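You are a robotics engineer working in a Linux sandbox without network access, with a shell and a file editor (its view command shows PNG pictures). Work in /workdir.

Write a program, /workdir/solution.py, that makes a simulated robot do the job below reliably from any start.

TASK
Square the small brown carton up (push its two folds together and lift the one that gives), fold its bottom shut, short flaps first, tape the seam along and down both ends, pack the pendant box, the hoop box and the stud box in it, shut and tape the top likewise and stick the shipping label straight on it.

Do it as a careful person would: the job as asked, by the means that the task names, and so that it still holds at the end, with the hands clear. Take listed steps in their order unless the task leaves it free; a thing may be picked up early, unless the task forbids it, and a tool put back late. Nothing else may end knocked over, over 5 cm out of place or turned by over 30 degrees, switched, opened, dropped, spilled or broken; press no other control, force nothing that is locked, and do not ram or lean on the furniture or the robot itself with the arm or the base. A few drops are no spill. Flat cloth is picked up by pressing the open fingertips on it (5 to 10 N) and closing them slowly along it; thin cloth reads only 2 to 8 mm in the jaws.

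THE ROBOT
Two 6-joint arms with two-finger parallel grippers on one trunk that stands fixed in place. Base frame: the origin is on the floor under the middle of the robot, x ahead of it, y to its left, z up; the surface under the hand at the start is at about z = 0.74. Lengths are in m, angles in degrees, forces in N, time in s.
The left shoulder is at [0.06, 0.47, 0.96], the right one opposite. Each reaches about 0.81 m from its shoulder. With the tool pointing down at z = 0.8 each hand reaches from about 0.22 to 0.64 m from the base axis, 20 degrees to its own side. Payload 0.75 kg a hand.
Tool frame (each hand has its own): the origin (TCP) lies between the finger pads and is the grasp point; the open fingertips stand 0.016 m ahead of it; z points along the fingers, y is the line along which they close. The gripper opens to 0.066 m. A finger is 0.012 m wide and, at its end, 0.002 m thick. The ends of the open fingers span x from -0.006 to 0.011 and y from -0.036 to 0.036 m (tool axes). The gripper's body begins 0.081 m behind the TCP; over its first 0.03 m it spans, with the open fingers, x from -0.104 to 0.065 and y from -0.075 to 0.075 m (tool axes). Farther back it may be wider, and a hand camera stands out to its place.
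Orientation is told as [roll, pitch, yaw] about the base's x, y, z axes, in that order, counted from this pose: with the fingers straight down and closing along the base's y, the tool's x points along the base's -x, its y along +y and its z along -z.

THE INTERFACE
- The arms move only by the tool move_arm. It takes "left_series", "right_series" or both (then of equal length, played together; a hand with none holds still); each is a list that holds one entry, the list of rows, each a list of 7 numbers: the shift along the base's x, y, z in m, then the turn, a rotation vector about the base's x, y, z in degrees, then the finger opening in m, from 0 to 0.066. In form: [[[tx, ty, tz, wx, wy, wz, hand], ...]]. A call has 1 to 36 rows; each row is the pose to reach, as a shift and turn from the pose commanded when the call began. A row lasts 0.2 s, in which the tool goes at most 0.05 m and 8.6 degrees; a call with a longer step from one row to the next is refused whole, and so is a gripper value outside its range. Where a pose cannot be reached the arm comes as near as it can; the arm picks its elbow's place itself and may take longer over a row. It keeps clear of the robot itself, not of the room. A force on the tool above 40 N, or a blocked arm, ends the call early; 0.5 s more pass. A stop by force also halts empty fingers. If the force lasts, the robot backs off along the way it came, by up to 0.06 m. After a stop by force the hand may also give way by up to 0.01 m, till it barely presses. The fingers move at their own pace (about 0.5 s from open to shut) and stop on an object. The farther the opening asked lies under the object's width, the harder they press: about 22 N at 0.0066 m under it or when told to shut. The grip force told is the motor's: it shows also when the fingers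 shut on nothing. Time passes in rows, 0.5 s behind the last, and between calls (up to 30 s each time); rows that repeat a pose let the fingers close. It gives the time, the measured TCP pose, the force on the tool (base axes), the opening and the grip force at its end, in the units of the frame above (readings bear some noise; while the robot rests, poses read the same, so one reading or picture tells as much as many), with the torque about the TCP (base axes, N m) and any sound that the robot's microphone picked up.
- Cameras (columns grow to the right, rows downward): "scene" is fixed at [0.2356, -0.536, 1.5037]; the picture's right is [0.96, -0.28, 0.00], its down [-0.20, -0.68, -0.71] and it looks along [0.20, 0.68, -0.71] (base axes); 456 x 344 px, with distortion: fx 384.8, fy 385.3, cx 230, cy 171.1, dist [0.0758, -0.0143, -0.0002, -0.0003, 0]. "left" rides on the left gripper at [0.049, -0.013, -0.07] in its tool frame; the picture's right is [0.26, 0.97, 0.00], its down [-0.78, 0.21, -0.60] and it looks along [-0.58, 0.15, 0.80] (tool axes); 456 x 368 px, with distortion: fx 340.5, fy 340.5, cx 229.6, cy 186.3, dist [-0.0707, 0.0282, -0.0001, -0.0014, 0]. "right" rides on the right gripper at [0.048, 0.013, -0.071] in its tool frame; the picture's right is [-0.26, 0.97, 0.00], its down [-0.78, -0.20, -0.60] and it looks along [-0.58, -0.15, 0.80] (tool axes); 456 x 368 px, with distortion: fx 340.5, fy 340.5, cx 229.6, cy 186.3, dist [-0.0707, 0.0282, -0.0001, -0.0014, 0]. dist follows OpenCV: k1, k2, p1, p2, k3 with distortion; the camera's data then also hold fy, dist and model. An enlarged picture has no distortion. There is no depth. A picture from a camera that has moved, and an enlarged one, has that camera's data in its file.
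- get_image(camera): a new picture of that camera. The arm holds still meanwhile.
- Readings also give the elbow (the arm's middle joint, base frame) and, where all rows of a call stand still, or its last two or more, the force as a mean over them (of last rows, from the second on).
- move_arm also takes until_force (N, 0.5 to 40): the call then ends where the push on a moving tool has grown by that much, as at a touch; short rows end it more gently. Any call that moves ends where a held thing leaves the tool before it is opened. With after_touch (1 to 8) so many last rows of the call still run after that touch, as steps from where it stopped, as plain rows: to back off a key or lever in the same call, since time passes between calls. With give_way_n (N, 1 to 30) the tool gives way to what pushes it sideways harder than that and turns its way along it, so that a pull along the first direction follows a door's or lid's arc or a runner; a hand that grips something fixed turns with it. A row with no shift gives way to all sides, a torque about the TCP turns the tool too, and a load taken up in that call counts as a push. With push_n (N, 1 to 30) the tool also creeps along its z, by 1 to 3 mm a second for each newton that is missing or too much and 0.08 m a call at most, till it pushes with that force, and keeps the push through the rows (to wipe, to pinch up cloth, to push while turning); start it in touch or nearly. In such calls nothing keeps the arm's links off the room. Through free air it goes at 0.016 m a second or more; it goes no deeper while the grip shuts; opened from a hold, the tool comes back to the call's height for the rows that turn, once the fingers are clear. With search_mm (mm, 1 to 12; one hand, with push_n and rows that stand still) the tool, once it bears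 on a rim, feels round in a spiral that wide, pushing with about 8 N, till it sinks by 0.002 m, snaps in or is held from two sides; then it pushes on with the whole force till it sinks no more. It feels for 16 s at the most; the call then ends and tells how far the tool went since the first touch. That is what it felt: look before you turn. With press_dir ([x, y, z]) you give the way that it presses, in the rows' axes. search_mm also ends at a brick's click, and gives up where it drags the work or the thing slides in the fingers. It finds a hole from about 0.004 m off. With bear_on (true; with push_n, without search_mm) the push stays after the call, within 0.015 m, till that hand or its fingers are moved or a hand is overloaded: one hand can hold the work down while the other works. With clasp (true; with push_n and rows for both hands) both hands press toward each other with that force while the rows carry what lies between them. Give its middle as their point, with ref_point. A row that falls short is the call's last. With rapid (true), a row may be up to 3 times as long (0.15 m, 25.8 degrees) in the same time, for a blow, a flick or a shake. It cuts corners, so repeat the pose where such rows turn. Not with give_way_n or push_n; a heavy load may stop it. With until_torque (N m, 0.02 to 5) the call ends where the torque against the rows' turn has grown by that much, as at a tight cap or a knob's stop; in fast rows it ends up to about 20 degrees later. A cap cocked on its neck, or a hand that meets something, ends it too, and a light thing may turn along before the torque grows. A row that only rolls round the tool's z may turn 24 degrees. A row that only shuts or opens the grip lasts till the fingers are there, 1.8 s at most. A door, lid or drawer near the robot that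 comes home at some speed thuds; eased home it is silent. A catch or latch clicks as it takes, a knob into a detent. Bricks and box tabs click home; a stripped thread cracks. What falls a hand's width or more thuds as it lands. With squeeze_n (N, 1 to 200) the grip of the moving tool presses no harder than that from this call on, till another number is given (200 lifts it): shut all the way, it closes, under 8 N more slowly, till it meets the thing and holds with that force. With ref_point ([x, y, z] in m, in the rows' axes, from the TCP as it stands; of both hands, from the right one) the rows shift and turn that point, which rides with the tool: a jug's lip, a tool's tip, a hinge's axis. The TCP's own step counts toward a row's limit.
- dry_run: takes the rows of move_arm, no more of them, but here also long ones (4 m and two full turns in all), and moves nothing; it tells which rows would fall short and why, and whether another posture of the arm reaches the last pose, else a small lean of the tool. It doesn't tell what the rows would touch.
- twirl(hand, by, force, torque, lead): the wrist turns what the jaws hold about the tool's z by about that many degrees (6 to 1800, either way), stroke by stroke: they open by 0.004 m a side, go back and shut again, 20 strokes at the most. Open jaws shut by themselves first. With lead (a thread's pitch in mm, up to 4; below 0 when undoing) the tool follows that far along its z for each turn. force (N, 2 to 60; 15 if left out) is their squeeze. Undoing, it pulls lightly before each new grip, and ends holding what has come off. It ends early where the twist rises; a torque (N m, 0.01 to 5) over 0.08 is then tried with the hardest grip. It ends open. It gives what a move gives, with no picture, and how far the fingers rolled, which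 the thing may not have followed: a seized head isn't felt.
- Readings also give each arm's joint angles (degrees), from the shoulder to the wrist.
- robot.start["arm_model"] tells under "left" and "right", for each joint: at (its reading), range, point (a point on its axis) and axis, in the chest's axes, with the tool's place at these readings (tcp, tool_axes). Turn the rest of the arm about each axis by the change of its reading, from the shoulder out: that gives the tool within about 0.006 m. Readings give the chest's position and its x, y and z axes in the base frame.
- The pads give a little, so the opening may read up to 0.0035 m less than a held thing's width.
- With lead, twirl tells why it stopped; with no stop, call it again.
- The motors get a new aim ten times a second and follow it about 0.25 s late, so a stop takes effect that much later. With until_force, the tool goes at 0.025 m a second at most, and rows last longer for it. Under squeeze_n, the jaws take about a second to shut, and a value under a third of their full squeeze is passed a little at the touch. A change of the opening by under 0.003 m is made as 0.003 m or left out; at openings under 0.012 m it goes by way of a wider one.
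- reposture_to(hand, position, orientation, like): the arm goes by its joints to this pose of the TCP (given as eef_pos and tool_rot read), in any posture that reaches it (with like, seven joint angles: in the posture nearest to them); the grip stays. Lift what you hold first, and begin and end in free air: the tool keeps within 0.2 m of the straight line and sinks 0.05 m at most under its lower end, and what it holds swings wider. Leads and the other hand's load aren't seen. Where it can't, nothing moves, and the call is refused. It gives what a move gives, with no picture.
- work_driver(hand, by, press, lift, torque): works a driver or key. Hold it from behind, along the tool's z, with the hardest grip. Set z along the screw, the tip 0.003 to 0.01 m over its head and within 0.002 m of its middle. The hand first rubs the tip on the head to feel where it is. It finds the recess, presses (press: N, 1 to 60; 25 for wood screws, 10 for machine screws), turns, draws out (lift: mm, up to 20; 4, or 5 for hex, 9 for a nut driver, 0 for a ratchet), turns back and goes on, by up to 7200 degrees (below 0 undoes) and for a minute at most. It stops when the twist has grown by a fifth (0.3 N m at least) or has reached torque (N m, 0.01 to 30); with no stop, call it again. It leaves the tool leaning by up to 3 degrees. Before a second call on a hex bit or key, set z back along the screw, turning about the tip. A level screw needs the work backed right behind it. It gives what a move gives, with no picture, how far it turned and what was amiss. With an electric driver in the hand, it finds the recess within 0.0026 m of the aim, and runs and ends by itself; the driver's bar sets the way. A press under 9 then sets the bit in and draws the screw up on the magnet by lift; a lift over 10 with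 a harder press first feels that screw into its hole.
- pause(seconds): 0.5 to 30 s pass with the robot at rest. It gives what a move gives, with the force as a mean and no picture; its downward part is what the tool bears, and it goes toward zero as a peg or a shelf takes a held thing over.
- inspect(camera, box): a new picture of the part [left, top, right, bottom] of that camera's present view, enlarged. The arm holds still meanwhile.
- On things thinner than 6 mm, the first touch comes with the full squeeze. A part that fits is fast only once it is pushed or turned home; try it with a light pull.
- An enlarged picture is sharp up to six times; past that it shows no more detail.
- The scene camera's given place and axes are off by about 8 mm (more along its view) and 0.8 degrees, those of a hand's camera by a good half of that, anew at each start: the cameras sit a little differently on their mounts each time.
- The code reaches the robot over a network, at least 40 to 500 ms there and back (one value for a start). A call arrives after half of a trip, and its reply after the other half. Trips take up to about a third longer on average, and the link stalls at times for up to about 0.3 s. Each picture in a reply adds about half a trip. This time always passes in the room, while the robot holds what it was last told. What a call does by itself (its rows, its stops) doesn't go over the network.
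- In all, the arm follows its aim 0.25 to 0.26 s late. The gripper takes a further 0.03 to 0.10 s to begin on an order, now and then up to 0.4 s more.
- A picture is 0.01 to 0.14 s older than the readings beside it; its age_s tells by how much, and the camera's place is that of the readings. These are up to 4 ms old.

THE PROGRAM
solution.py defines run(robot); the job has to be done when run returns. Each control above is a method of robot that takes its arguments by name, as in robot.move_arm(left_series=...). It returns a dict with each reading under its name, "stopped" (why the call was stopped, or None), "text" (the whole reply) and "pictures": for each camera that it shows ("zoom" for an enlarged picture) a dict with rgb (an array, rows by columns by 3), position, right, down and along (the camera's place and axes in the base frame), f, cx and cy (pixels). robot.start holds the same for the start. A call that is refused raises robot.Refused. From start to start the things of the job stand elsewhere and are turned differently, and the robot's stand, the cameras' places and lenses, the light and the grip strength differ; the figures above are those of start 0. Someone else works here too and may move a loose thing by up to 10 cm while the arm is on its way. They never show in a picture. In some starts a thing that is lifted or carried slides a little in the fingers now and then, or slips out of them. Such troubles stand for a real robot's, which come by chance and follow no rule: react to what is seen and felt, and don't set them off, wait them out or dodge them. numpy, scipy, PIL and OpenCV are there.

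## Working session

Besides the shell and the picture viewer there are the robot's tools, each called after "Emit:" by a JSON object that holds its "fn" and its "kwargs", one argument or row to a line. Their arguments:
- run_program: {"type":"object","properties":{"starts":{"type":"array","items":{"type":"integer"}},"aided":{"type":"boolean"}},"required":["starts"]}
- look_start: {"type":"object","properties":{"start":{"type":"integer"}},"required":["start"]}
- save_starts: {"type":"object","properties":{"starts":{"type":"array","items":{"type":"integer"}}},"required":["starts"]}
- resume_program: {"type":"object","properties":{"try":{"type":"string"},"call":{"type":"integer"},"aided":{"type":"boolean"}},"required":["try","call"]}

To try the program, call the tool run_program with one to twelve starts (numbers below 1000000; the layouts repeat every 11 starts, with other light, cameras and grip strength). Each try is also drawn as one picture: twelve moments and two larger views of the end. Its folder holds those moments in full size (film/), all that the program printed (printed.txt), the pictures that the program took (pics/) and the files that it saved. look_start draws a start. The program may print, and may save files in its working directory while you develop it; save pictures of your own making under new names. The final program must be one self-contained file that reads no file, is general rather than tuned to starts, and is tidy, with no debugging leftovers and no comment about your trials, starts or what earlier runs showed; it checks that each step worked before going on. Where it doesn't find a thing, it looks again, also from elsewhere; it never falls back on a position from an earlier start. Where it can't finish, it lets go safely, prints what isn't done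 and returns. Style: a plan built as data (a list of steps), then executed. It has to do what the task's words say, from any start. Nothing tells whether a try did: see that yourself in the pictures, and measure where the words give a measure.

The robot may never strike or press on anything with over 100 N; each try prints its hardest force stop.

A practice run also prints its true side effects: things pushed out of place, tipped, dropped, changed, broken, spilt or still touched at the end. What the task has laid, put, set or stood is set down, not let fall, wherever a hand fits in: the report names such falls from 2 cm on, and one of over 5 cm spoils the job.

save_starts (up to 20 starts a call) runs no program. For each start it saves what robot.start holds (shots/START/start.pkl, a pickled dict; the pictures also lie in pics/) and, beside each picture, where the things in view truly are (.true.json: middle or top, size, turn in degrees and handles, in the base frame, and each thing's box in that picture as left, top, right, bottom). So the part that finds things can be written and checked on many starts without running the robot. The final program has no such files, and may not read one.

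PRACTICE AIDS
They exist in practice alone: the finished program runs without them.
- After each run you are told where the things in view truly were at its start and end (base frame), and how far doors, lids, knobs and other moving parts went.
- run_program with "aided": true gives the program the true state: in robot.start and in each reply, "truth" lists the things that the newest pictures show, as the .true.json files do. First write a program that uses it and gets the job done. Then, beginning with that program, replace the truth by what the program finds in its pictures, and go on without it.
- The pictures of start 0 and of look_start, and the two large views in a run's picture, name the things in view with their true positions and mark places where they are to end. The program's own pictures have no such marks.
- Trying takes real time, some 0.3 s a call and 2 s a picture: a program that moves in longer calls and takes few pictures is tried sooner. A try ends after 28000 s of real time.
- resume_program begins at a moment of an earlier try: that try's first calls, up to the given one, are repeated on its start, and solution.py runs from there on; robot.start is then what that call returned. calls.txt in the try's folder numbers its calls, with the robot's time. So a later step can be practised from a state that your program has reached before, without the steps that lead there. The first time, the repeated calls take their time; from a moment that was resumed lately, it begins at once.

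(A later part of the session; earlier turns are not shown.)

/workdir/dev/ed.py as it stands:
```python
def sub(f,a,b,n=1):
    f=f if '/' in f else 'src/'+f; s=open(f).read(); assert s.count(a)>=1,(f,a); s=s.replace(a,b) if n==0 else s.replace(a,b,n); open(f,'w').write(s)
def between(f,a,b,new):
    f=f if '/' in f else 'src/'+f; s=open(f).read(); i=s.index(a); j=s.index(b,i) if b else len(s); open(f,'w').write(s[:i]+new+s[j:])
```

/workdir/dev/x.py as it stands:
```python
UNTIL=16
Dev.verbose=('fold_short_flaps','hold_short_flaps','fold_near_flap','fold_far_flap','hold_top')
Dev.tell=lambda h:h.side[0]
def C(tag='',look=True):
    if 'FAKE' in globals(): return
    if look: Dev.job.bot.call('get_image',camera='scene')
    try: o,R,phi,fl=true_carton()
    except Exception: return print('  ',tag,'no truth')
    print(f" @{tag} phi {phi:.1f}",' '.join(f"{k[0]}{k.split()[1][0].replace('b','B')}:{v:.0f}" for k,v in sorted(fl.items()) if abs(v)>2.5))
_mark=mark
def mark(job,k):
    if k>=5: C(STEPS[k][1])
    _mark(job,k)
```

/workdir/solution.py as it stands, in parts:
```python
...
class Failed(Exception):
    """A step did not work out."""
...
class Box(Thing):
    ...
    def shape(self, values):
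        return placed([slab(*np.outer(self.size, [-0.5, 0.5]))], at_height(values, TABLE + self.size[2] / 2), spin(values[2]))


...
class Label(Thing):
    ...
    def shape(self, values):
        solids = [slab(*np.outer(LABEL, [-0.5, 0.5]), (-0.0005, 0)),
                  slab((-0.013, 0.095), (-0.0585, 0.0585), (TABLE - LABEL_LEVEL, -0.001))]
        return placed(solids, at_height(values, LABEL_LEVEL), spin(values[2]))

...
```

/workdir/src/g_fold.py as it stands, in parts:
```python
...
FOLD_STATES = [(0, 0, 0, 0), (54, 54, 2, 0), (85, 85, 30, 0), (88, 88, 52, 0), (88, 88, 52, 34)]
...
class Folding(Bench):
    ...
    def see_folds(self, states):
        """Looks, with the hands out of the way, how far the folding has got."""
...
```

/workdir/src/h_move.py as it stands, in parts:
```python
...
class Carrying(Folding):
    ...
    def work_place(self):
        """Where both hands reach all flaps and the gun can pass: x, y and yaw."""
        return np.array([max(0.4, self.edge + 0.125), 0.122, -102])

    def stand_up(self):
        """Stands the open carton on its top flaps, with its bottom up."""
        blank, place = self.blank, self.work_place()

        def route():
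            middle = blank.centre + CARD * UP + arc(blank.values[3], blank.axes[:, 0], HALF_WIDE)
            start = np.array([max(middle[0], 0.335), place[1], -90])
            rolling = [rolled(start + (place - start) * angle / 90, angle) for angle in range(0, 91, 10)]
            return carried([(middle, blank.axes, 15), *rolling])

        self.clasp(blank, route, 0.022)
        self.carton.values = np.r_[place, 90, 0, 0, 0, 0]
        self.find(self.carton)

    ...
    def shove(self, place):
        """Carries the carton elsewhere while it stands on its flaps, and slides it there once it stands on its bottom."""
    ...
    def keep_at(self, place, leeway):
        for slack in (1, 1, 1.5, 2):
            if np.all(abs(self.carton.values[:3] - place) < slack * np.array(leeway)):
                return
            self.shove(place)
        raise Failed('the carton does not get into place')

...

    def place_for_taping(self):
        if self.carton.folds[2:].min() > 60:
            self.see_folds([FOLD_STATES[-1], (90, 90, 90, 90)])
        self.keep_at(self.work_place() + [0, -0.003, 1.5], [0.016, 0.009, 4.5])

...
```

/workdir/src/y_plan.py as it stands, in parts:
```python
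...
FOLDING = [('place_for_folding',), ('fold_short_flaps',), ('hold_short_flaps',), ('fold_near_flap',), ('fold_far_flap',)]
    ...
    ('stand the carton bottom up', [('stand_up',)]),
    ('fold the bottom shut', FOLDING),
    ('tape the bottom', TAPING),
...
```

```bash
cd /workdir && cat src/e_job.py && cat src/g_fold.py
```

```text
# ---------------------------------------------------------------- looking and reaching

PARK = {'left': np.array([0.0, -40, 135, 0, 75, 0]), 'right': np.array([-50.0, -40, 135, 0, 75, 0])}
# Postures from which the hand cameras see the table from many sides.
LOOKS = np.array([[82, -10, 138, -85, 57, -25], [28, 17, 82, 7, 76, -80], [25, 4, 96, 9, 57, -117],
                  [6, 17, 97, -108, -88, -146], [6, -2, 140, 101, 69, 16], [87, 28, 80, 110, -64, 41],
                  [86, 43, 61, 108, -93, 87], [85, -9, 139, 89, -64, 149], [51, 46, 37, 8, 86, 122],
                  [59, 36, 58, -3, 81, 78]], float)
SIGHT = unit([-0.43, 0, 0.89])      # the way in which a hand camera looks past the fingers


class Bench:
    """Knows where the things are, and gets the hands to them."""

    def __init__(self, robot):
        self.bot = Bot(robot)
        self.left, self.right = self.hands = self.bot.hands
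        self.eyes = Eyes(self.bot)
        self.boxes = {name: Box(name) for name in BOX_HUES}
        self.label, self.gun, self.blank, self.carton = Label('label'), Gun('tape gun'), Blank('carton'), Carton('carton')

    def park(self, *hands):
        for hand in hands or self.hands:
            if abs(hand.q - PARK[hand.side]).max() > 3:
                self.bot.move_joints(hand, PARK[hand.side])

    def put_back(self, hand):
        """Sets down what a hand holds, the way it was taken up."""
        (above, *lift), posture = hand.taken
        self.bot.move_joints(hand, posture)
        hand.load, hand.taken = NOTHING, None
        self.bot.go(hand, *lift[-2::-1], step=0.008)
        self.bot.grip(hand, above[2])
        self.bot.fly(hand, above, step=0.015)

    def let_go(self):
        """Draws the hands back from wherever they are, puts back what they hold and parks them."""
        for hand in self.hands:
            hand.halt()
            if hand.width < 0.01 and hand.taken:
                hand.load, hand.taken = NOTHING, None
            if hand.pos[2] < TABLE + 0.27:
                back = -0.04 * at_height(hand.R[:, 2], 0) ** 3
                with contextlib.suppress(Failed):
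                    self.bot.fly(hand, (hand.p + back + 0.02 * UP,),
                                 (at_height(hand.p + back, max(hand.p[2] + 0.06, TABLE + 0.23)),), step=0.012)
        for hand in self.hands:
            with contextlib.suppress(Failed):
                if hand.taken:
                    self.put_back(hand)
                self.park(hand)

    def survey(self):
        """Looks at the table from many sides, which tells the errors of joints and cameras, and finds all things."""
        blocks = self.bot.blocks
        blocks.update(things=Block((0.6, 0), (0.9, 1.4), TABLE + 0.11), back=Block((0.85, 0), (0.56, 1.4), 1.1),
                      wall=Block((0.5, 0.83), (1, 0.4), 1.6))
        for hand in self.hands:
            self.bot.hop(hand, hand.q - [0, 2, 0, 0, 0, 0])
        self.park()
        views = [self.eyes.zoom(np.array([x, y, LID]), 0.17) for x, y in ((.42, -.1), (.42, .15), (.42, .4), (.62, .2))]
        views = [view for view in views if view]
        for hand in self.hands:
            for q in LOOKS:
                self.bot.move_joints(hand, q)
                views.append(self.eyes.look(hand))
            self.park(hand)
        self.eyes.calibrate(views)
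        self.note_room(likeness(views, GRID + TABLE * UP, WOOD, True))
        things = [*self.boxes.values(), self.label, self.gun, self.blank]
        doubtful = [thing for thing in things if not thing.update(views, near=False) or thing.quality < thing.enough + 0.08]
        if doubtful:
            views += self.scan()
        for thing in things:
            if thing in doubtful and not thing.update(views, near=False):
                raise Failed(f'the {thing.name} is not to be seen')
            self.note(thing)
        del blocks['things'], blocks['back']
        blocks['wall'] = Block((0.5, self.gun.values[1] + 0.335), (1, 0.4), 1.6)
        self.lane = np.array([max(self.edge + 0.075, 0.315), -0.3])
        self.queue = sorted(self.boxes, key=lambda name: norm(self.boxes[name].values[:2] - self.lane))

    def note_room(self, wood):
        """Has the arms keep clear of what stands round the bare part of the table, given a map of where wood shows."""
        blocks, front = self.bot.blocks, bare_up_to(wood, 0.4, -0.65, -0.3)
        blocks['leaflet'] = Block((bare_up_to(wood, 0.5, 0.25, 0.38) + 0.25, 0.275), (0.4, 0.35), 1.1)
        blocks['display'] = Block([(front + 0.2, -0.65), (front + 0.27, -0.65)], (0.4, 0.6), np.array([TABLE + 0.05, 1.1]))
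        self.edge = table_edge(wood)

    def note(self, thing):
        """Has the arms keep clear of a thing."""
        along, yaw = thing.axes[:, 0], thing.values[2]
        if isinstance(thing, Box):
            block = Block(thing.centre, BOX[:2], LID, yaw)
        elif thing is self.label:
            block = Block(thing.centre + 0.026 * along, (0.142, 0.12), LABEL_LEVEL, yaw)
        elif thing is self.gun:
            middles = thing.centre + np.array([(-0.12, -0.027, 0), (0, 0, 0), (0.08, -0.04, 0)]) @ thing.axes.T
            block = Block(middles, [(0.14, 0.03), (0.112, 0.112), (0.1, 0.08)], thing.level - np.array([0.01, 0, 0]), yaw)
        elif thing is self.blank:
            run, rise = 2 * HALF_WIDE * toward(thing.values[3])[:2]
            block = Block(thing.centre + run / 2 * along, (0.21 + abs(run), 0.24), TABLE + 2 * CARD + rise, yaw)
        else:
            block = Block(thing.centre, (0.208, 0.158), thing.level + 0.008 + FLAP * cos(thing.folds.min()), yaw)
        self.bot.blocks[thing.name] = block

    def glance(self, thing):
        """Pictures of a thing from all cameras that face it."""
        views = [self.eyes.zoom(thing.centre, thing.radius)]
        for hand in self.hands:
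            ray = (thing.centre - hand.pos) @ hand.rot - LENS * [1, hand.sign, 1]
            if 0.1 < norm(ray) < 0.6 and unit(ray) @ (LENS_AXES[:, 2] * [1, hand.sign, 1]) > cos(28):
                views.append(self.eyes.look(hand))
        views = [view for view in views if view]
        for view, hand in itertools.product(views, self.hands):
            middles, radii = hand.balls(hand.q_read + hand.offset)
            view.cover(middles[0, len(GRIPPER):-6], radii[len(GRIPPER):-6])
        return views

    def peer(self, hand, point, aside=0, leans=(0, 15, -15, 30)):
        """Holds a hand's camera over a place, if it can."""
        course = heading(point - hand.shoulder)
        for lean, distance, swing in itertools.product(leans, (0.28, 0.22), (aside, aside / 2, -20, 20)):
            axes = tilt(course + swing, lean)
            pose = point - axes @ (distance * SIGHT + LENS), axes, OPEN
            q = self.bot.posture_for(hand, [pose], margin=0.03)
            if q is not None and self.bot.apart(hand, q)[0] > 0.05:
                self.bot.travel(hand, [pose])
                return True
        return False

    def peers(self, thing, hands, aside=0):
        """Pictures of a thing from those hands that can be held over it, one after the other."""
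        views = []
        for hand in hands:
            if self.peer(hand, thing.centre, aside):
                views.append(self.eyes.look(hand))
                self.park(hand)
        return views

    def overview(self, thing):
        """Pictures of a thing with no arm over it: from the scene camera, and from a hand if the arms hide it from that."""
        views = self.glance(thing)
        points = corners_of(thing.shape(thing.values))
        if not any((view.shows(view.project(points)) & ~view.at(view.arms, view.project(points))).mean() > 0.7 for view in views):
            views += self.peers(thing, self.hands)
        return views

    def scan(self):
        """Pictures of the whole table from above."""
        views = []
        for hand in self.hands:
            for x, y in ((0.4, 0.55), (0.4, 0.4), (0.35, 0.15), (0.5, 0.1)):
                if self.peer(hand, np.array([x, hand.sign * y, LID]), -20):
                    views.append(self.eyes.look(hand))
            self.park(hand)
        return views

    def seek(self, thing, free=None):
        """Looks for a thing from elsewhere, with the hands that are free."""
        free, views = self.hands if free is None else free, []
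        for aside in (0, 40, -40) if free else ():
            self.park(*free)
            views += [self.eyes.zoom(thing.centre, thing.radius + 0.1)] * (aside == 0) + self.peers(thing, free, aside)
            if thing.update([view for view in views if view]):
                return
        if len(free) < 2 or not thing.update([view for view in views if view] + self.scan(), near=False):
            raise Failed(f'the {thing.name} is not to be seen')

    def find(self, thing, free=None):
        """Looks where a thing is now."""
        if not thing.update(self.glance(thing)):
            self.seek(thing, free)
        self.note(thing)

    def choose(self, route, options, ignore=()):
        """The first option, a hand and what else a route takes, with which that hand can go the route."""
        return next((option for option in options if self.bot.posture_for(option[0], route(*option), ignore) is not None), None)

    def line_up(self, thing, go, free=None):
        """Has go() bring the hands near a thing, and again till they are near where it is seen from there."""
        sought = False
        for _ in range(4):
            go()
            before = thing.values
            if thing.update(self.glance(thing)) or sought:
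                self.note(thing)
                if norm(thing.values[:2] - before[:2]) < 0.025 and abs(wrap(thing.values[2] - before[2], 180)) < 12:
                    return go()
            else:
                self.seek(thing, free)
                self.note(thing)
                sought = True
        raise Failed(f'the {thing.name} does not stay where it is seen')

    def approach(self, thing, route, options, ignore=(), free=None):
        """Brings a hand to the start of a route at a thing. Gives the hand and the route."""
        def go():
            option = self.choose(route, options, (thing.name, *ignore))
            if option is None:
                raise Failed(f'no hand gets at the {thing.name}')
            self.bot.travel(option[0], route(*option), (thing.name, *ignore))
            return option[0], route(*option)

        return self.line_up(thing, go, free)

    def drag(self, thing, hands, spot, top, moves):
        """Presses the spread fingertips on a spot of a thing and draws it along the table.
        The moves tell the spot's shift in x and y and the turn, from the start on; it makes as many as the arm can."""
        def route(hand, count, lean, way):
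            axes = tilt(thing.values[2] + way, lean)
            tip = at_height(thing.centre + thing.axes @ spot, top + 0.003)
            return [by_tip(tip + 0.09 * UP + 0.03 * axes[:, 0], axes, OPEN), by_tip(tip, axes),
                    *[by_tip(tip + at_height(move, 0), spin(move[2]) @ axes) for move in moves[:count]]]

        options = itertools.product(hands, range(len(moves), 0, -1), (0, 12, 24), (0, 180) if thing is self.blank else (90, -90))
        before = thing.centre
        hand, (_, start, *path) = self.approach(thing, route, list(options), ['table', *self.boxes])
        if norm(thing.centre - before) > 0.025:
            return
        legs = np.diff([start[0], *[pose[0] for pose in path]], axis=0)
        self.bot.fly(hand, (start[0] + 0.012 * UP,))
        self.bot.go(hand, start, step=0.006)
        self.bot.go(hand, start, start, start, *path[:-1], (path[-1][0] + 0.004 * unit(legs[-1]), path[-1][1]),
                    step=max(0.012, norm(legs).sum() / 26), push_n=7)
        self.bot.shift(hand, 0.05 * UP, step=0.02)
        self.bot.hop(hand, hand.q - [0, 4, 0, 0, 0, 0])
        move = moves[len(path) - 1]
        shift = at_height(move, 0) + (np.eye(3) - spin(move[2])) @ thing.axes @ spot
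        thing.values = thing.values + np.r_[shift[:2], move[2], np.zeros(len(thing.values) - 3)]
        self.note(thing)


# ---------------------------------------------------------------- folding the flaps

# Level fingers bear on a short flap's edge and take it along, then draw back onto its face:
# the tips' way inward and up from the hinge, and the hand's lean.
SHORT_FOLD = [(-0.02, 0.11, 88), (0.015, 0.1, 88), (0.015, 0.078, 88), (0.036, 0.072, 88), (0.054, 0.064, 88), (0.07, 0.051, 88),
              (0.081, 0.036, 86), (0.087, 0.021, 84), (0.08, 0.011, 80), (0.066, 0.002, 72), (0.05, -0.002, 60)]
# A long flap is stiff at first: how far it is folded, and the force on its edge.
LONG_FOLD = [(0, 7), (15, 8), (30, 5), (45, 3), (54, 3), (66, 2), (80, 2), (92, 2), (92, 2)]
# How the flaps rest when they are let go after each part of the folding.
FOLD_STATES = [(0, 0, 0, 0), (54, 54, 2, 0), (85, 85, 30, 0), (88, 88, 52, 0), (88, 88, 52, 34)]


def flank(point, course, lean, opening, back=0.0):
    """The pose that lays the fingers' lower side on a point, so far back from their tips."""
    axes = tilt(course, lean, 180)
    return by_tip(point + (0.006 + 0.123 * back) * axes[:, 0] + back * axes[:, 2], axes, opening)


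class Folding(Bench):
    def on_carton(self, u, n, z):
        """A point given along, across and above the middle of the carton's rim."""
        return self.carton.centre + self.carton.axes @ [u, n, z]

    def watch(self, *folds, plain=0.0):
        """Looks how the carton has shifted under the hands, which stay where they are; a match must be so plain to count.
        The folds are told as they should be, followed by two bounds where they are to be read."""
        carton, views = self.carton, self.glance(self.carton)
        expected = carton.values = np.r_[carton.values[:4], [np.ravel(fold)[0] for fold in folds]]
        if carton.update(views, far=False) and carton.quality < plain:
            carton.values = expected
        for k, fold in enumerate(folds):
            if np.ndim(fold):
                carton.read_fold(views, k, *fold[1:], 12)
        self.note(carton)

    def see_folds(self, states):
        """Looks, with the hands out of the way, how far the folding has got."""
        self.park()
        views = self.overview(self.carton)
        self.carton.recognise(views, states)
        if not self.carton.update(views):
            self.seek(self.carton)
        self.note(self.carton)

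    @property
    def short_flaps_caught(self):
        return self.carton.folds[:2].min() > 75 and self.carton.folds[2] > 22

    @property
    def folded(self):
        return self.short_flaps_caught and self.carton.folds[3] > 18

    def at_short_flap(self, hand, inward, up, lean):
        course = self.carton.values[2] + 90 - 90 * hand.sign
        return flank(self.on_carton(hand.sign * (inward - HALF_LONG - CARD / 2), 0, up), course, lean, 0.04)

    def fold_short_flaps(self):
        """Presses both short flaps down at once, so that their pushes cancel."""
        def go():
            paths = {hand: [self.at_short_flap(hand, *stop) for stop in SHORT_FOLD] for hand in self.hands}
            for hand, path in paths.items():
                self.bot.travel(hand, path, ['carton', 'label'])
            return paths

        if self.short_flaps_caught:
            return
        paths = self.line_up(self.carton, go)
        self.bot.play({hand: path[:2] for hand, path in paths.items()}, free=True, step=0.012)
        for part in (slice(2, 8), slice(8, None)):
            self.bot.play({hand: path[part] for hand, path in paths.items()}, step=0.006, swing=3)
            self.bot.settle({hand: path[part][-1][0] for hand, path in paths.items()})

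    def hold_short_flaps(self):
        """The left hand takes over both short flaps from above, which frees the right one."""
        bot, left, right = self.bot, self.left, self.right

        def holding(fold, up=0.0, across=0.048):
            n = self.carton.axes[:, 1]
            return by_tip(self.on_carton(0.067 * (sin(fold) - 1), across, 0.067 * cos(fold) + up + 0.002),
                          frame(0.2 * n - UP, -n), OPEN)

        if self.short_flaps_caught:
            return
        bot.go(left, self.at_short_flap(left, 0.045, 0.025, 66), self.at_short_flap(left, 0.03, 0.05, 70), step=0.012)
        bot.fly(left, self.at_short_flap(left, 0, 0.11, 70))
        self.watch(50, 90, *self.carton.folds[2:])
        path = [holding(50, 0.06, 0.03), holding(50, 0.012), *map(holding, (50, 60, 75, 95))]
        bot.travel(left, path, ['carton'])
        bot.fly(left, path[1])
        bot.settle({left: left.p})
        bot.go(left, *path[2:], step=0.005)
        bot.go(right, self.at_short_flap(right, 0.04, 0.02, 66), self.at_short_flap(right, 0, 0.05, 70), step=0.012)
        bot.fly(right, self.at_short_flap(right, -0.05, 0.09, 75))
        self.watch((93, 45, 100), (93, 45, 100), *self.carton.folds[2:])
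        if self.carton.folds[:2].min() < 68:
            raise Failed('a short flap has got away from the fingers')

    def at_near_flap(self, fold, force=0.0, up=0.0, back=0.0):
        """The right finger's flank on the edge of the near long flap."""
        edge = self.on_carton(0.04, FLAP * sin(fold) - HALF_WIDE - CARD / 2 - back, CARD + FLAP * cos(fold) + up)
        pose = flank(edge, self.carton.values[2] + 120, min(self.lean, np.interp(fold, [50, 92], [88, 64])), 0, 0.018)
        return self.right.pressing(pose, force * (0.25 * self.carton.axes[:, 1] - UP), edge)

    def fold_near_flap(self):
        """Presses the near long flap over the short ones, so that the left hand can leave them."""
        bot, left, right, near = self.bot, self.left, self.right, self.at_near_flap
        held, start = not self.short_flaps_caught, max(self.carton.folds[2], 0)

        def route(_, lean, push=0):
            self.lean = lean
            return [near(start, 0, 0.03, 0.04), near(start, 0, 0.015, 0.004), near(start, 0, 0, 0.004),
                    *[near(max(fold, start), min(force, push)) for fold, force in LONG_FOLD]]

        if self.folded:
            return
        option = self.choose(route, [(right, lean) for lean in range(88, 67, -3)], ['carton']) or (right, 66)
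        bot.travel(right, route(*option), ['carton'])
        path = route(right, self.lean, 10 if held else 2)
        bot.fly(right, path[1])
        bot.go(right, *path[2:8], step=0.007)
        self.watch(92, 92, (52, 0, 75), self.carton.folds[3])
        if self.carton.folds[2] < 30:
            raise Failed('the near long flap is stuck')
        if held:
            bot.fly(left, (left.p + 0.105 * UP - 0.02 * self.carton.axes[:, 1],))
        bot.track(right, route(right, self.lean, 2)[8:], step=0.008, swing=3)
        self.watch(90, 90, 90, 0)

    def fold_far_flap(self):
        """Draws the far long flap in. Let go, the long flaps spring half way up but keep the short ones down."""
        bot, left, right, near = self.bot, self.left, self.right, self.at_near_flap

        def far(fold, off=0.007, up=0.0):
            n, radius = self.carton.axes[:, 1], np.interp(fold, [0, 40], [0.06, 0.055])
            tip = self.on_carton(-0.045, HALF_WIDE + CARD / 2, CARD + up) + arc(90 - fold, -n, radius) + arc(180 - fold, -n, off)
            return by_tip(tip, frame(0.55 * n - UP, -n), OPEN)

        if self.folded:
            return
        bot.travel(left, [far(0, 0.04, 0.04), far(0, 0.04), far(40), far(78)], ['carton'], 0.002)
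        bot.fly(left, far(0, 0.04))
        bot.track(left, [far(0, 0.025), far(20, 0.012), far(40), far(60, 0.005), far(78, 0.003)], 0.008, step=0.008)
        bot.go(left, far(70), far(50), far(35), far(35, 0.01, 0.05), step=0.015)
        bot.go(right, near(70), near(50), near(35), near(35, 0, 0.02), step=0.015)
        bot.fly(right, near(35, 0, 0.05, 0.06))
        self.see_folds(FOLD_STATES)
        if not self.folded:
            raise Failed('the flaps have sprung open again')
```

```bash
cd /workdir && cp -r src dev/src_152 && python3 - <<'E'
exec(open('dev/ed.py').read())
sub('src/g_fold.py','''        self.see_folds(FOLD_STATES)
        if not self.folded:
            raise Failed('the flaps have sprung open again')''','''        self.check_folds()

    def check_folds(self):
        self.see_folds(FOLD_STATES)
        if not self.folded:
            raise Failed('the flaps have sprung open again')''')
sub('src/h_move.py','''    def stand_up(self):''','''    def taping_place(self):
        return self.work_place() + [0, -0.003, 1.5]

    def stand_up(self):''')
sub('src/h_move.py','''        self.keep_at(self.work_place() + [0, -0.003, 1.5], [0.016, 0.009, 4.5])''','''        self.keep_at(self.taping_place(), [0.016, 0.009, 4.5])''')
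sub('src/h_move.py','''    def place_for_taping(self):''','''    def true_up(self):
        """Folding skews the carton a little. Lifted by its ends, it comes square again before the tape fixes its shape."""
        self.shove(self.taping_place())
        self.check_folds()

    def place_for_taping(self):''')
sub('src/y_plan.py',"""('fold the bottom shut', FOLDING),""","""('fold the bottom shut', [*FOLDING, ('true_up',)]),""")
E
cat dev/build.sh; dev/build.sh; diff solution.py dev/solution_152.py; cat dev/fake.py | head -60
```

```text
#!/bin/bash
# build.sh: the real solution.py; build.sh dev: the harness
cd /workdir
if [ "$1" = dev ]; then cp dev/harness.py solution.py; else cat src/0_head.txt src/[a-y]_*.py > solution.py; cp solution.py dev/built_$(date +%H%M).py; wc -l solution.py; fi
2414 solution.py
1731,1733d1730
<         self.check_folds()
< 
<     def check_folds(self):
1796,1798d1792
<     def taping_place(self):
<         return self.work_place() + [0, -0.003, 1.5]
< 
1848,1852d1841
<     def true_up(self):
<         """Folding skews the carton a little. Lifted by its ends, it comes square again before the tape fixes its shape."""
<         self.shove(self.taping_place())
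<         self.check_folds()
< 
1856c1845
<         self.keep_at(self.taping_place(), [0.016, 0.009, 4.5])
---
>         self.keep_at(self.work_place() + [0, -0.003, 1.5], [0.016, 0.009, 4.5])
2394c2383
<     ('fold the bottom shut', [*FOLDING, ('true_up',)]),
---
>     ('fold the bottom shut', FOLDING),
"""runs the plan against an ideal robot and a world that does as expected, to catch slips and reach errors: fake.py starts... [-u until]"""
import sys,pickle,os,json,glob,copy
FAKE=True
exec(open('/workdir/dev/aid.py').read())
os.makedirs('/tmp/fk',exist_ok=True); os.chdir('/tmp/fk')
EDGES=[.245,.2,.29,.23,.2,.18,.265,.2,.2,.225,.165]
GUNS={0:(.48,.52),1:(.40,.50),2:(.46,.48),3:(.52,.53),4:(.40,.60),5:(.35,.49),6:(.44,.5),7:(.42,.5),8:(.41,.58),9:(.42,.57),10:(.35,.5)}
class Fake:
    class Refused(Exception): pass
    def __init__(s,k):
        s.start=pickle.load(open(f'/workdir/shots/{k}/start.pkl','rb')); s.B=Bot(s); s.S=dict(s.start); s.rows=0; s.calls=0; s.pics=0; s.T={}; s.k=k; s.low={}
        for f in sorted(glob.glob(f'/workdir/shots/{k}/pics/*.true.json')+glob.glob(f'/workdir/dev/truth{k}.json')):
            for t in json.load(open(f))['things']: s.T[t['name'].replace('small brown ','')]=t
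        s.q={h.side:h.q_read for h in s.B.hands}; s.w={'left':.066,'right':.066}
        s.cmd={h.side:h.fk(s.q[h.side]) for h in s.B.hands}; s.start=s.reply()
    def reply(s,**k):
        r=dict(s.S,stopped=None,text='',**k)
        for h in s.B.hands:
            p,A=h.fk(s.q[h.side]); r[h.side+'_eef_pos']=list(p); r[h.side+'_tool_rot']=list(Rotation.from_matrix(A@DOWN).as_euler('xyz',True))
            r[h.side+'_joint angles']=list(np.insert(s.q[h.side],2,0)); r[h.side+'_gripper_width']=s.w[h.side]
        return r
    def check(s):
        J=Dev.job; f=[x for x in traceback.extract_stack() if '/src/' in x.filename and '/a_' not in x.filename]; where=f'{f[-1].name}:{f[-1].lineno}' if f else ''
        O=[h.balls(s.q[h.side]) for h in J.hands]
        for h,(o,r) in zip(J.hands,O):
            for n,b in J.bot.blocks.items():
                if n in('things','back','carton'): continue
                d=(b.distance(o[0])-r)[4:].min()
                if d<0.004: k=(where,h.side[0],n); s.low[k]=min(s.low.get(k,1),d)
        D=norm(O[0][0][0][:,None]-O[1][0][0])-O[0][1][:,None]-O[1][1]; D[-6:]-=.025; D[:,-6:]-=.025; d=D.min()
        if d<0.005: k=(where,'arms %d-%d'%np.unravel_index(D.argmin(),D.shape)); s.low[k]=min(s.low.get(k,1),d)
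    def move_arm(s,**a):
        s.calls+=1; H=[h for h in s.B.hands if h.side+'_series' in a]; n=len(a[H[0].side+'_series'][0]); assert n<=36; c0=dict(s.cmd)
        for i in range(n):
            for h in H:
                r=a[h.side+'_series'][0][i]; p0,A0=c0[h.side]; pose=p0+r[:3],turn(r[3:6])@A0; qs=h.postures(*pose)
                if qs:
                    q=min(qs,key=lambda q:abs(q-s.q[h.side]).max())
                    if abs(q-s.q[h.side]).max()>30: print('   ! jump',h.side,s.q[h.side].round(),q.round())
                    s.q[h.side]=q
                else: print('   ! no ik',h.side,pose[0])
                s.cmd[h.side]=pose; s.w[h.side]=max(r[6],0.022*(len(h.load)>0))
            s.check()
        s.rows+=n; return s.reply()
    def reposture_to(s,hand,position,orientation,like):
        s.calls+=1; h=s.B.hands[hand=='right']
        for q in np.linspace(s.q[hand],np.delete(like,2),5)[1:]: s.q[hand]=q; s.check()
        s.cmd[hand]=h.fk(s.q[hand]); return s.reply()
    def pause(s,seconds): return s.reply()
    def get_image(s,camera): s.pics+=1; return {'text':'','pictures':{camera:s.S['pictures'][camera]}}
    def inspect(s,camera,box): r=s.get_image(camera); r['pictures']={'zoom':r['pictures'][camera]}; return r
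def update(th,views,near=True,far=True):
    th.quality=1; T=F.T
    if near: return True
    if isinstance(th,Box): th.values=np.r_[T[th.name]['centre'][:2],T[th.name]['yaw']]
    if isinstance(th,Label): t=T['shipping label']; th.values=np.r_[t['centre'][:2],t['yaw']+90]
    if isinstance(th,Gun): t=T.get('red tape gun') or dict(centre=(*GUNS[F.k],0),yaw=10); th.values=np.r_[(t['centre']+spin(t['yaw'])@[.0335,.01,0])[:2],t['yaw']]
    if isinstance(th,Blank): t=T['carton inside']; th.values=np.r_[(t['top']+0.04*toward(t['yaw']+90))[:2],t['yaw'],2]
    return True
Thing.update=update; Eyes.calibrate=lambda s,v:None; likeness=lambda *a:0; table_edge=lambda w:EDGES[F.k]; bare_up_to=lambda w,n,*a:{0.5:0.59 if F.k==10 else .62,0.4:max(.44,EDGES[F.k]+.24)}[n]
```

```bash
cd /workdir && echo UNTIL=99 > dev/x.py; (timeout 280 python3 dev/fake.py 0 2 > /tmp/f0.txt 2>&1 &) ; timeout 280 python3 dev/fake.py 4 10 > /tmp/f1.txt 2>&1; sleep 8; cut -c1-200 /tmp/f0.txt | tail -25; echo ----; cut -c1-200 /tmp/f1.txt | tail -25; cat dev/judge.py; head -c 300 solution.py
```

```text
----
   start_tape {'roll:178 arms 17-7': 0, 'roll:178 arms 17-5': -11, 'roll:178 arms 15-7': -3}
   run_tape {'let_top_go:168 arms 17-5': -7}
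   fold_near_flap {'fold_near_flap:122 arms 9-0': 4, 'fold_near_flap:122 arms 4-0': 3}
   hold_top {'press_top:138 r table': 1}
   start_tape {'start_tape:213 r table': 1, 'roll:178 r table': 1, 'roll:178 arms 17-7': 4, 'roll:178 arms 17-5': -8}
   run_tape {'let_top_go:168 arms 17-5': -13, 'let_top_go:168 arms 17-3': 1, 'let_top_go:168 r stand': -10, 'roll:178 r stand': -8, 'press_top:131 r stand': -5, 'press_top:138 r table': 3}
   end_tape {'roll:178 r table': 3, 'end_tape:258 r table': 3, 'let_top_go:168 r stand': -17}
   place_for_label {'both:35 l table': 2}
END t 0
   calls 699 rows 1873 pics 128 43s
-- 10 edge 0.165 tip [0.52  0.001] leaflet 0.59 display 0.44
   fold_near_flap {'fold_near_flap:122 arms 4-0': 5}
   true_up {'go:40 l tape gun': 3}
   start_tape {'roll:178 arms 17-7': 0, 'roll:178 arms 17-5': -11, 'roll:178 arms 15-7': -3}
   run_tape {'let_top_go:168 arms 17-5': -7}
   turn_over {'go:40 l tape gun': 0, 'both:35 l tape gun': 3}
   place_for_packing {'both:35 l tape gun': 1}
   fold_near_flap {'fold_near_flap:122 arms 9-0': 4, 'fold_near_flap:122 arms 4-0': 3}
   hold_top {'press_top:138 r table': 1}
   start_tape {'start_tape:213 r table': 1, 'roll:178 r table': 1, 'roll:178 arms 17-7': 4, 'roll:178 arms 17-5': -8}
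   run_tape {'let_top_go:168 arms 17-5': -13, 'let_top_go:168 arms 17-3': 1, 'let_top_go:168 r stand': -10, 'roll:178 r stand': -8, 'press_top:131 r stand': -5, 'press_top:138 r table': 3}
   end_tape {'roll:178 r table': 3, 'end_tape:258 r table': 3, 'let_top_go:168 r stand': -17}
   place_for_label {'both:35 l tape gun': 2, 'both:35 l table': 1}
END t 0
   calls 683 rows 1872 pics 124 51s
"""one row a try: the bottom after taping, the packed carton, the top after taping, the label"""
import sys,glob,json,numpy as np
from PIL import Image, ImageDraw
rows=[]
for d in sorted(sum([glob.glob('runs/'+a) for a in sys.argv[1:]],[])):
    Z=[]
    for f in sorted(glob.glob(d+'/pics/*_zoom.json'),key=lambda f:int(f.split('/')[-1].split('_')[0])):
        p=json.load(open(f)); w,h=Image.open(f[:-4]+'png').size
        r=np.array(p['along'])+np.array(p['right'])*(w/2-p['cx'])/p['f']+np.array(p['down'])*(h/2-p['cy'])/p['f']
        t=np.array(p['position'])+r*(0.81-p['position'][2])/r[2]
        Z.append((f[:-4]+'png','g' if t[1]>0.36 else 'b' if t[1]<-0.24 else 'c'))
    Z=Z[4:]; k=''.join(z[1] for z in Z)
    before=[i for i in range(len(k)-1) if k[i:i+2]=='cg']
    last_box=k.rfind('b') if k.rfind('b')>len(k)/3 else before[-2]-8
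    first=[i for i in before if i<last_box]; pick=[first[-1] if first else 0,last_box+1,before[-1],len(k)-1]
    rows.append((d,[Z[min(i,len(Z)-1)][0] for i in pick]))
W,H=400,300; im=Image.new('RGB',(4*W,H*len(rows)))
for j,(d,fs) in enumerate(rows):
    for i,f in enumerate(fs):
        x=Image.open(f).convert('RGB').resize((W,H),Image.LANCZOS); ImageDraw.Draw(x).text((3,3),d[5:]+' '+f.split('/')[-1][:-4],fill=(255,255,0)); im.paste(x,(i*W,j*H))
im.save('pics/m.png')
"""Sets a flat carton up, tapes its bottom, packs three boxes in it, tapes its top and labels it.

The hand cameras first look at the table from many sides, which tells the errors of the joints and the cameras.
Things are found by fitting their edges to the pictures. PLAN, at the end, lists the step
```

```bash
cd /workdir && sleep 10; grep -E "END|--|true_up|!|Error" /tmp/f0.txt | cut -c1-200; cp solution.py dev/solution_155.py
```

```text
-- 0 edge 0.245 tip [ 0.487 -0.066] leaflet 0.62 display 0.49
END t 0
-- 2 edge 0.290 tip [ 0.578 -0.075] leaflet 0.62 display 0.53
   true_up {'go:40 l tape gun': 3, 'both:35 l tape gun': -10}
END t 0
```

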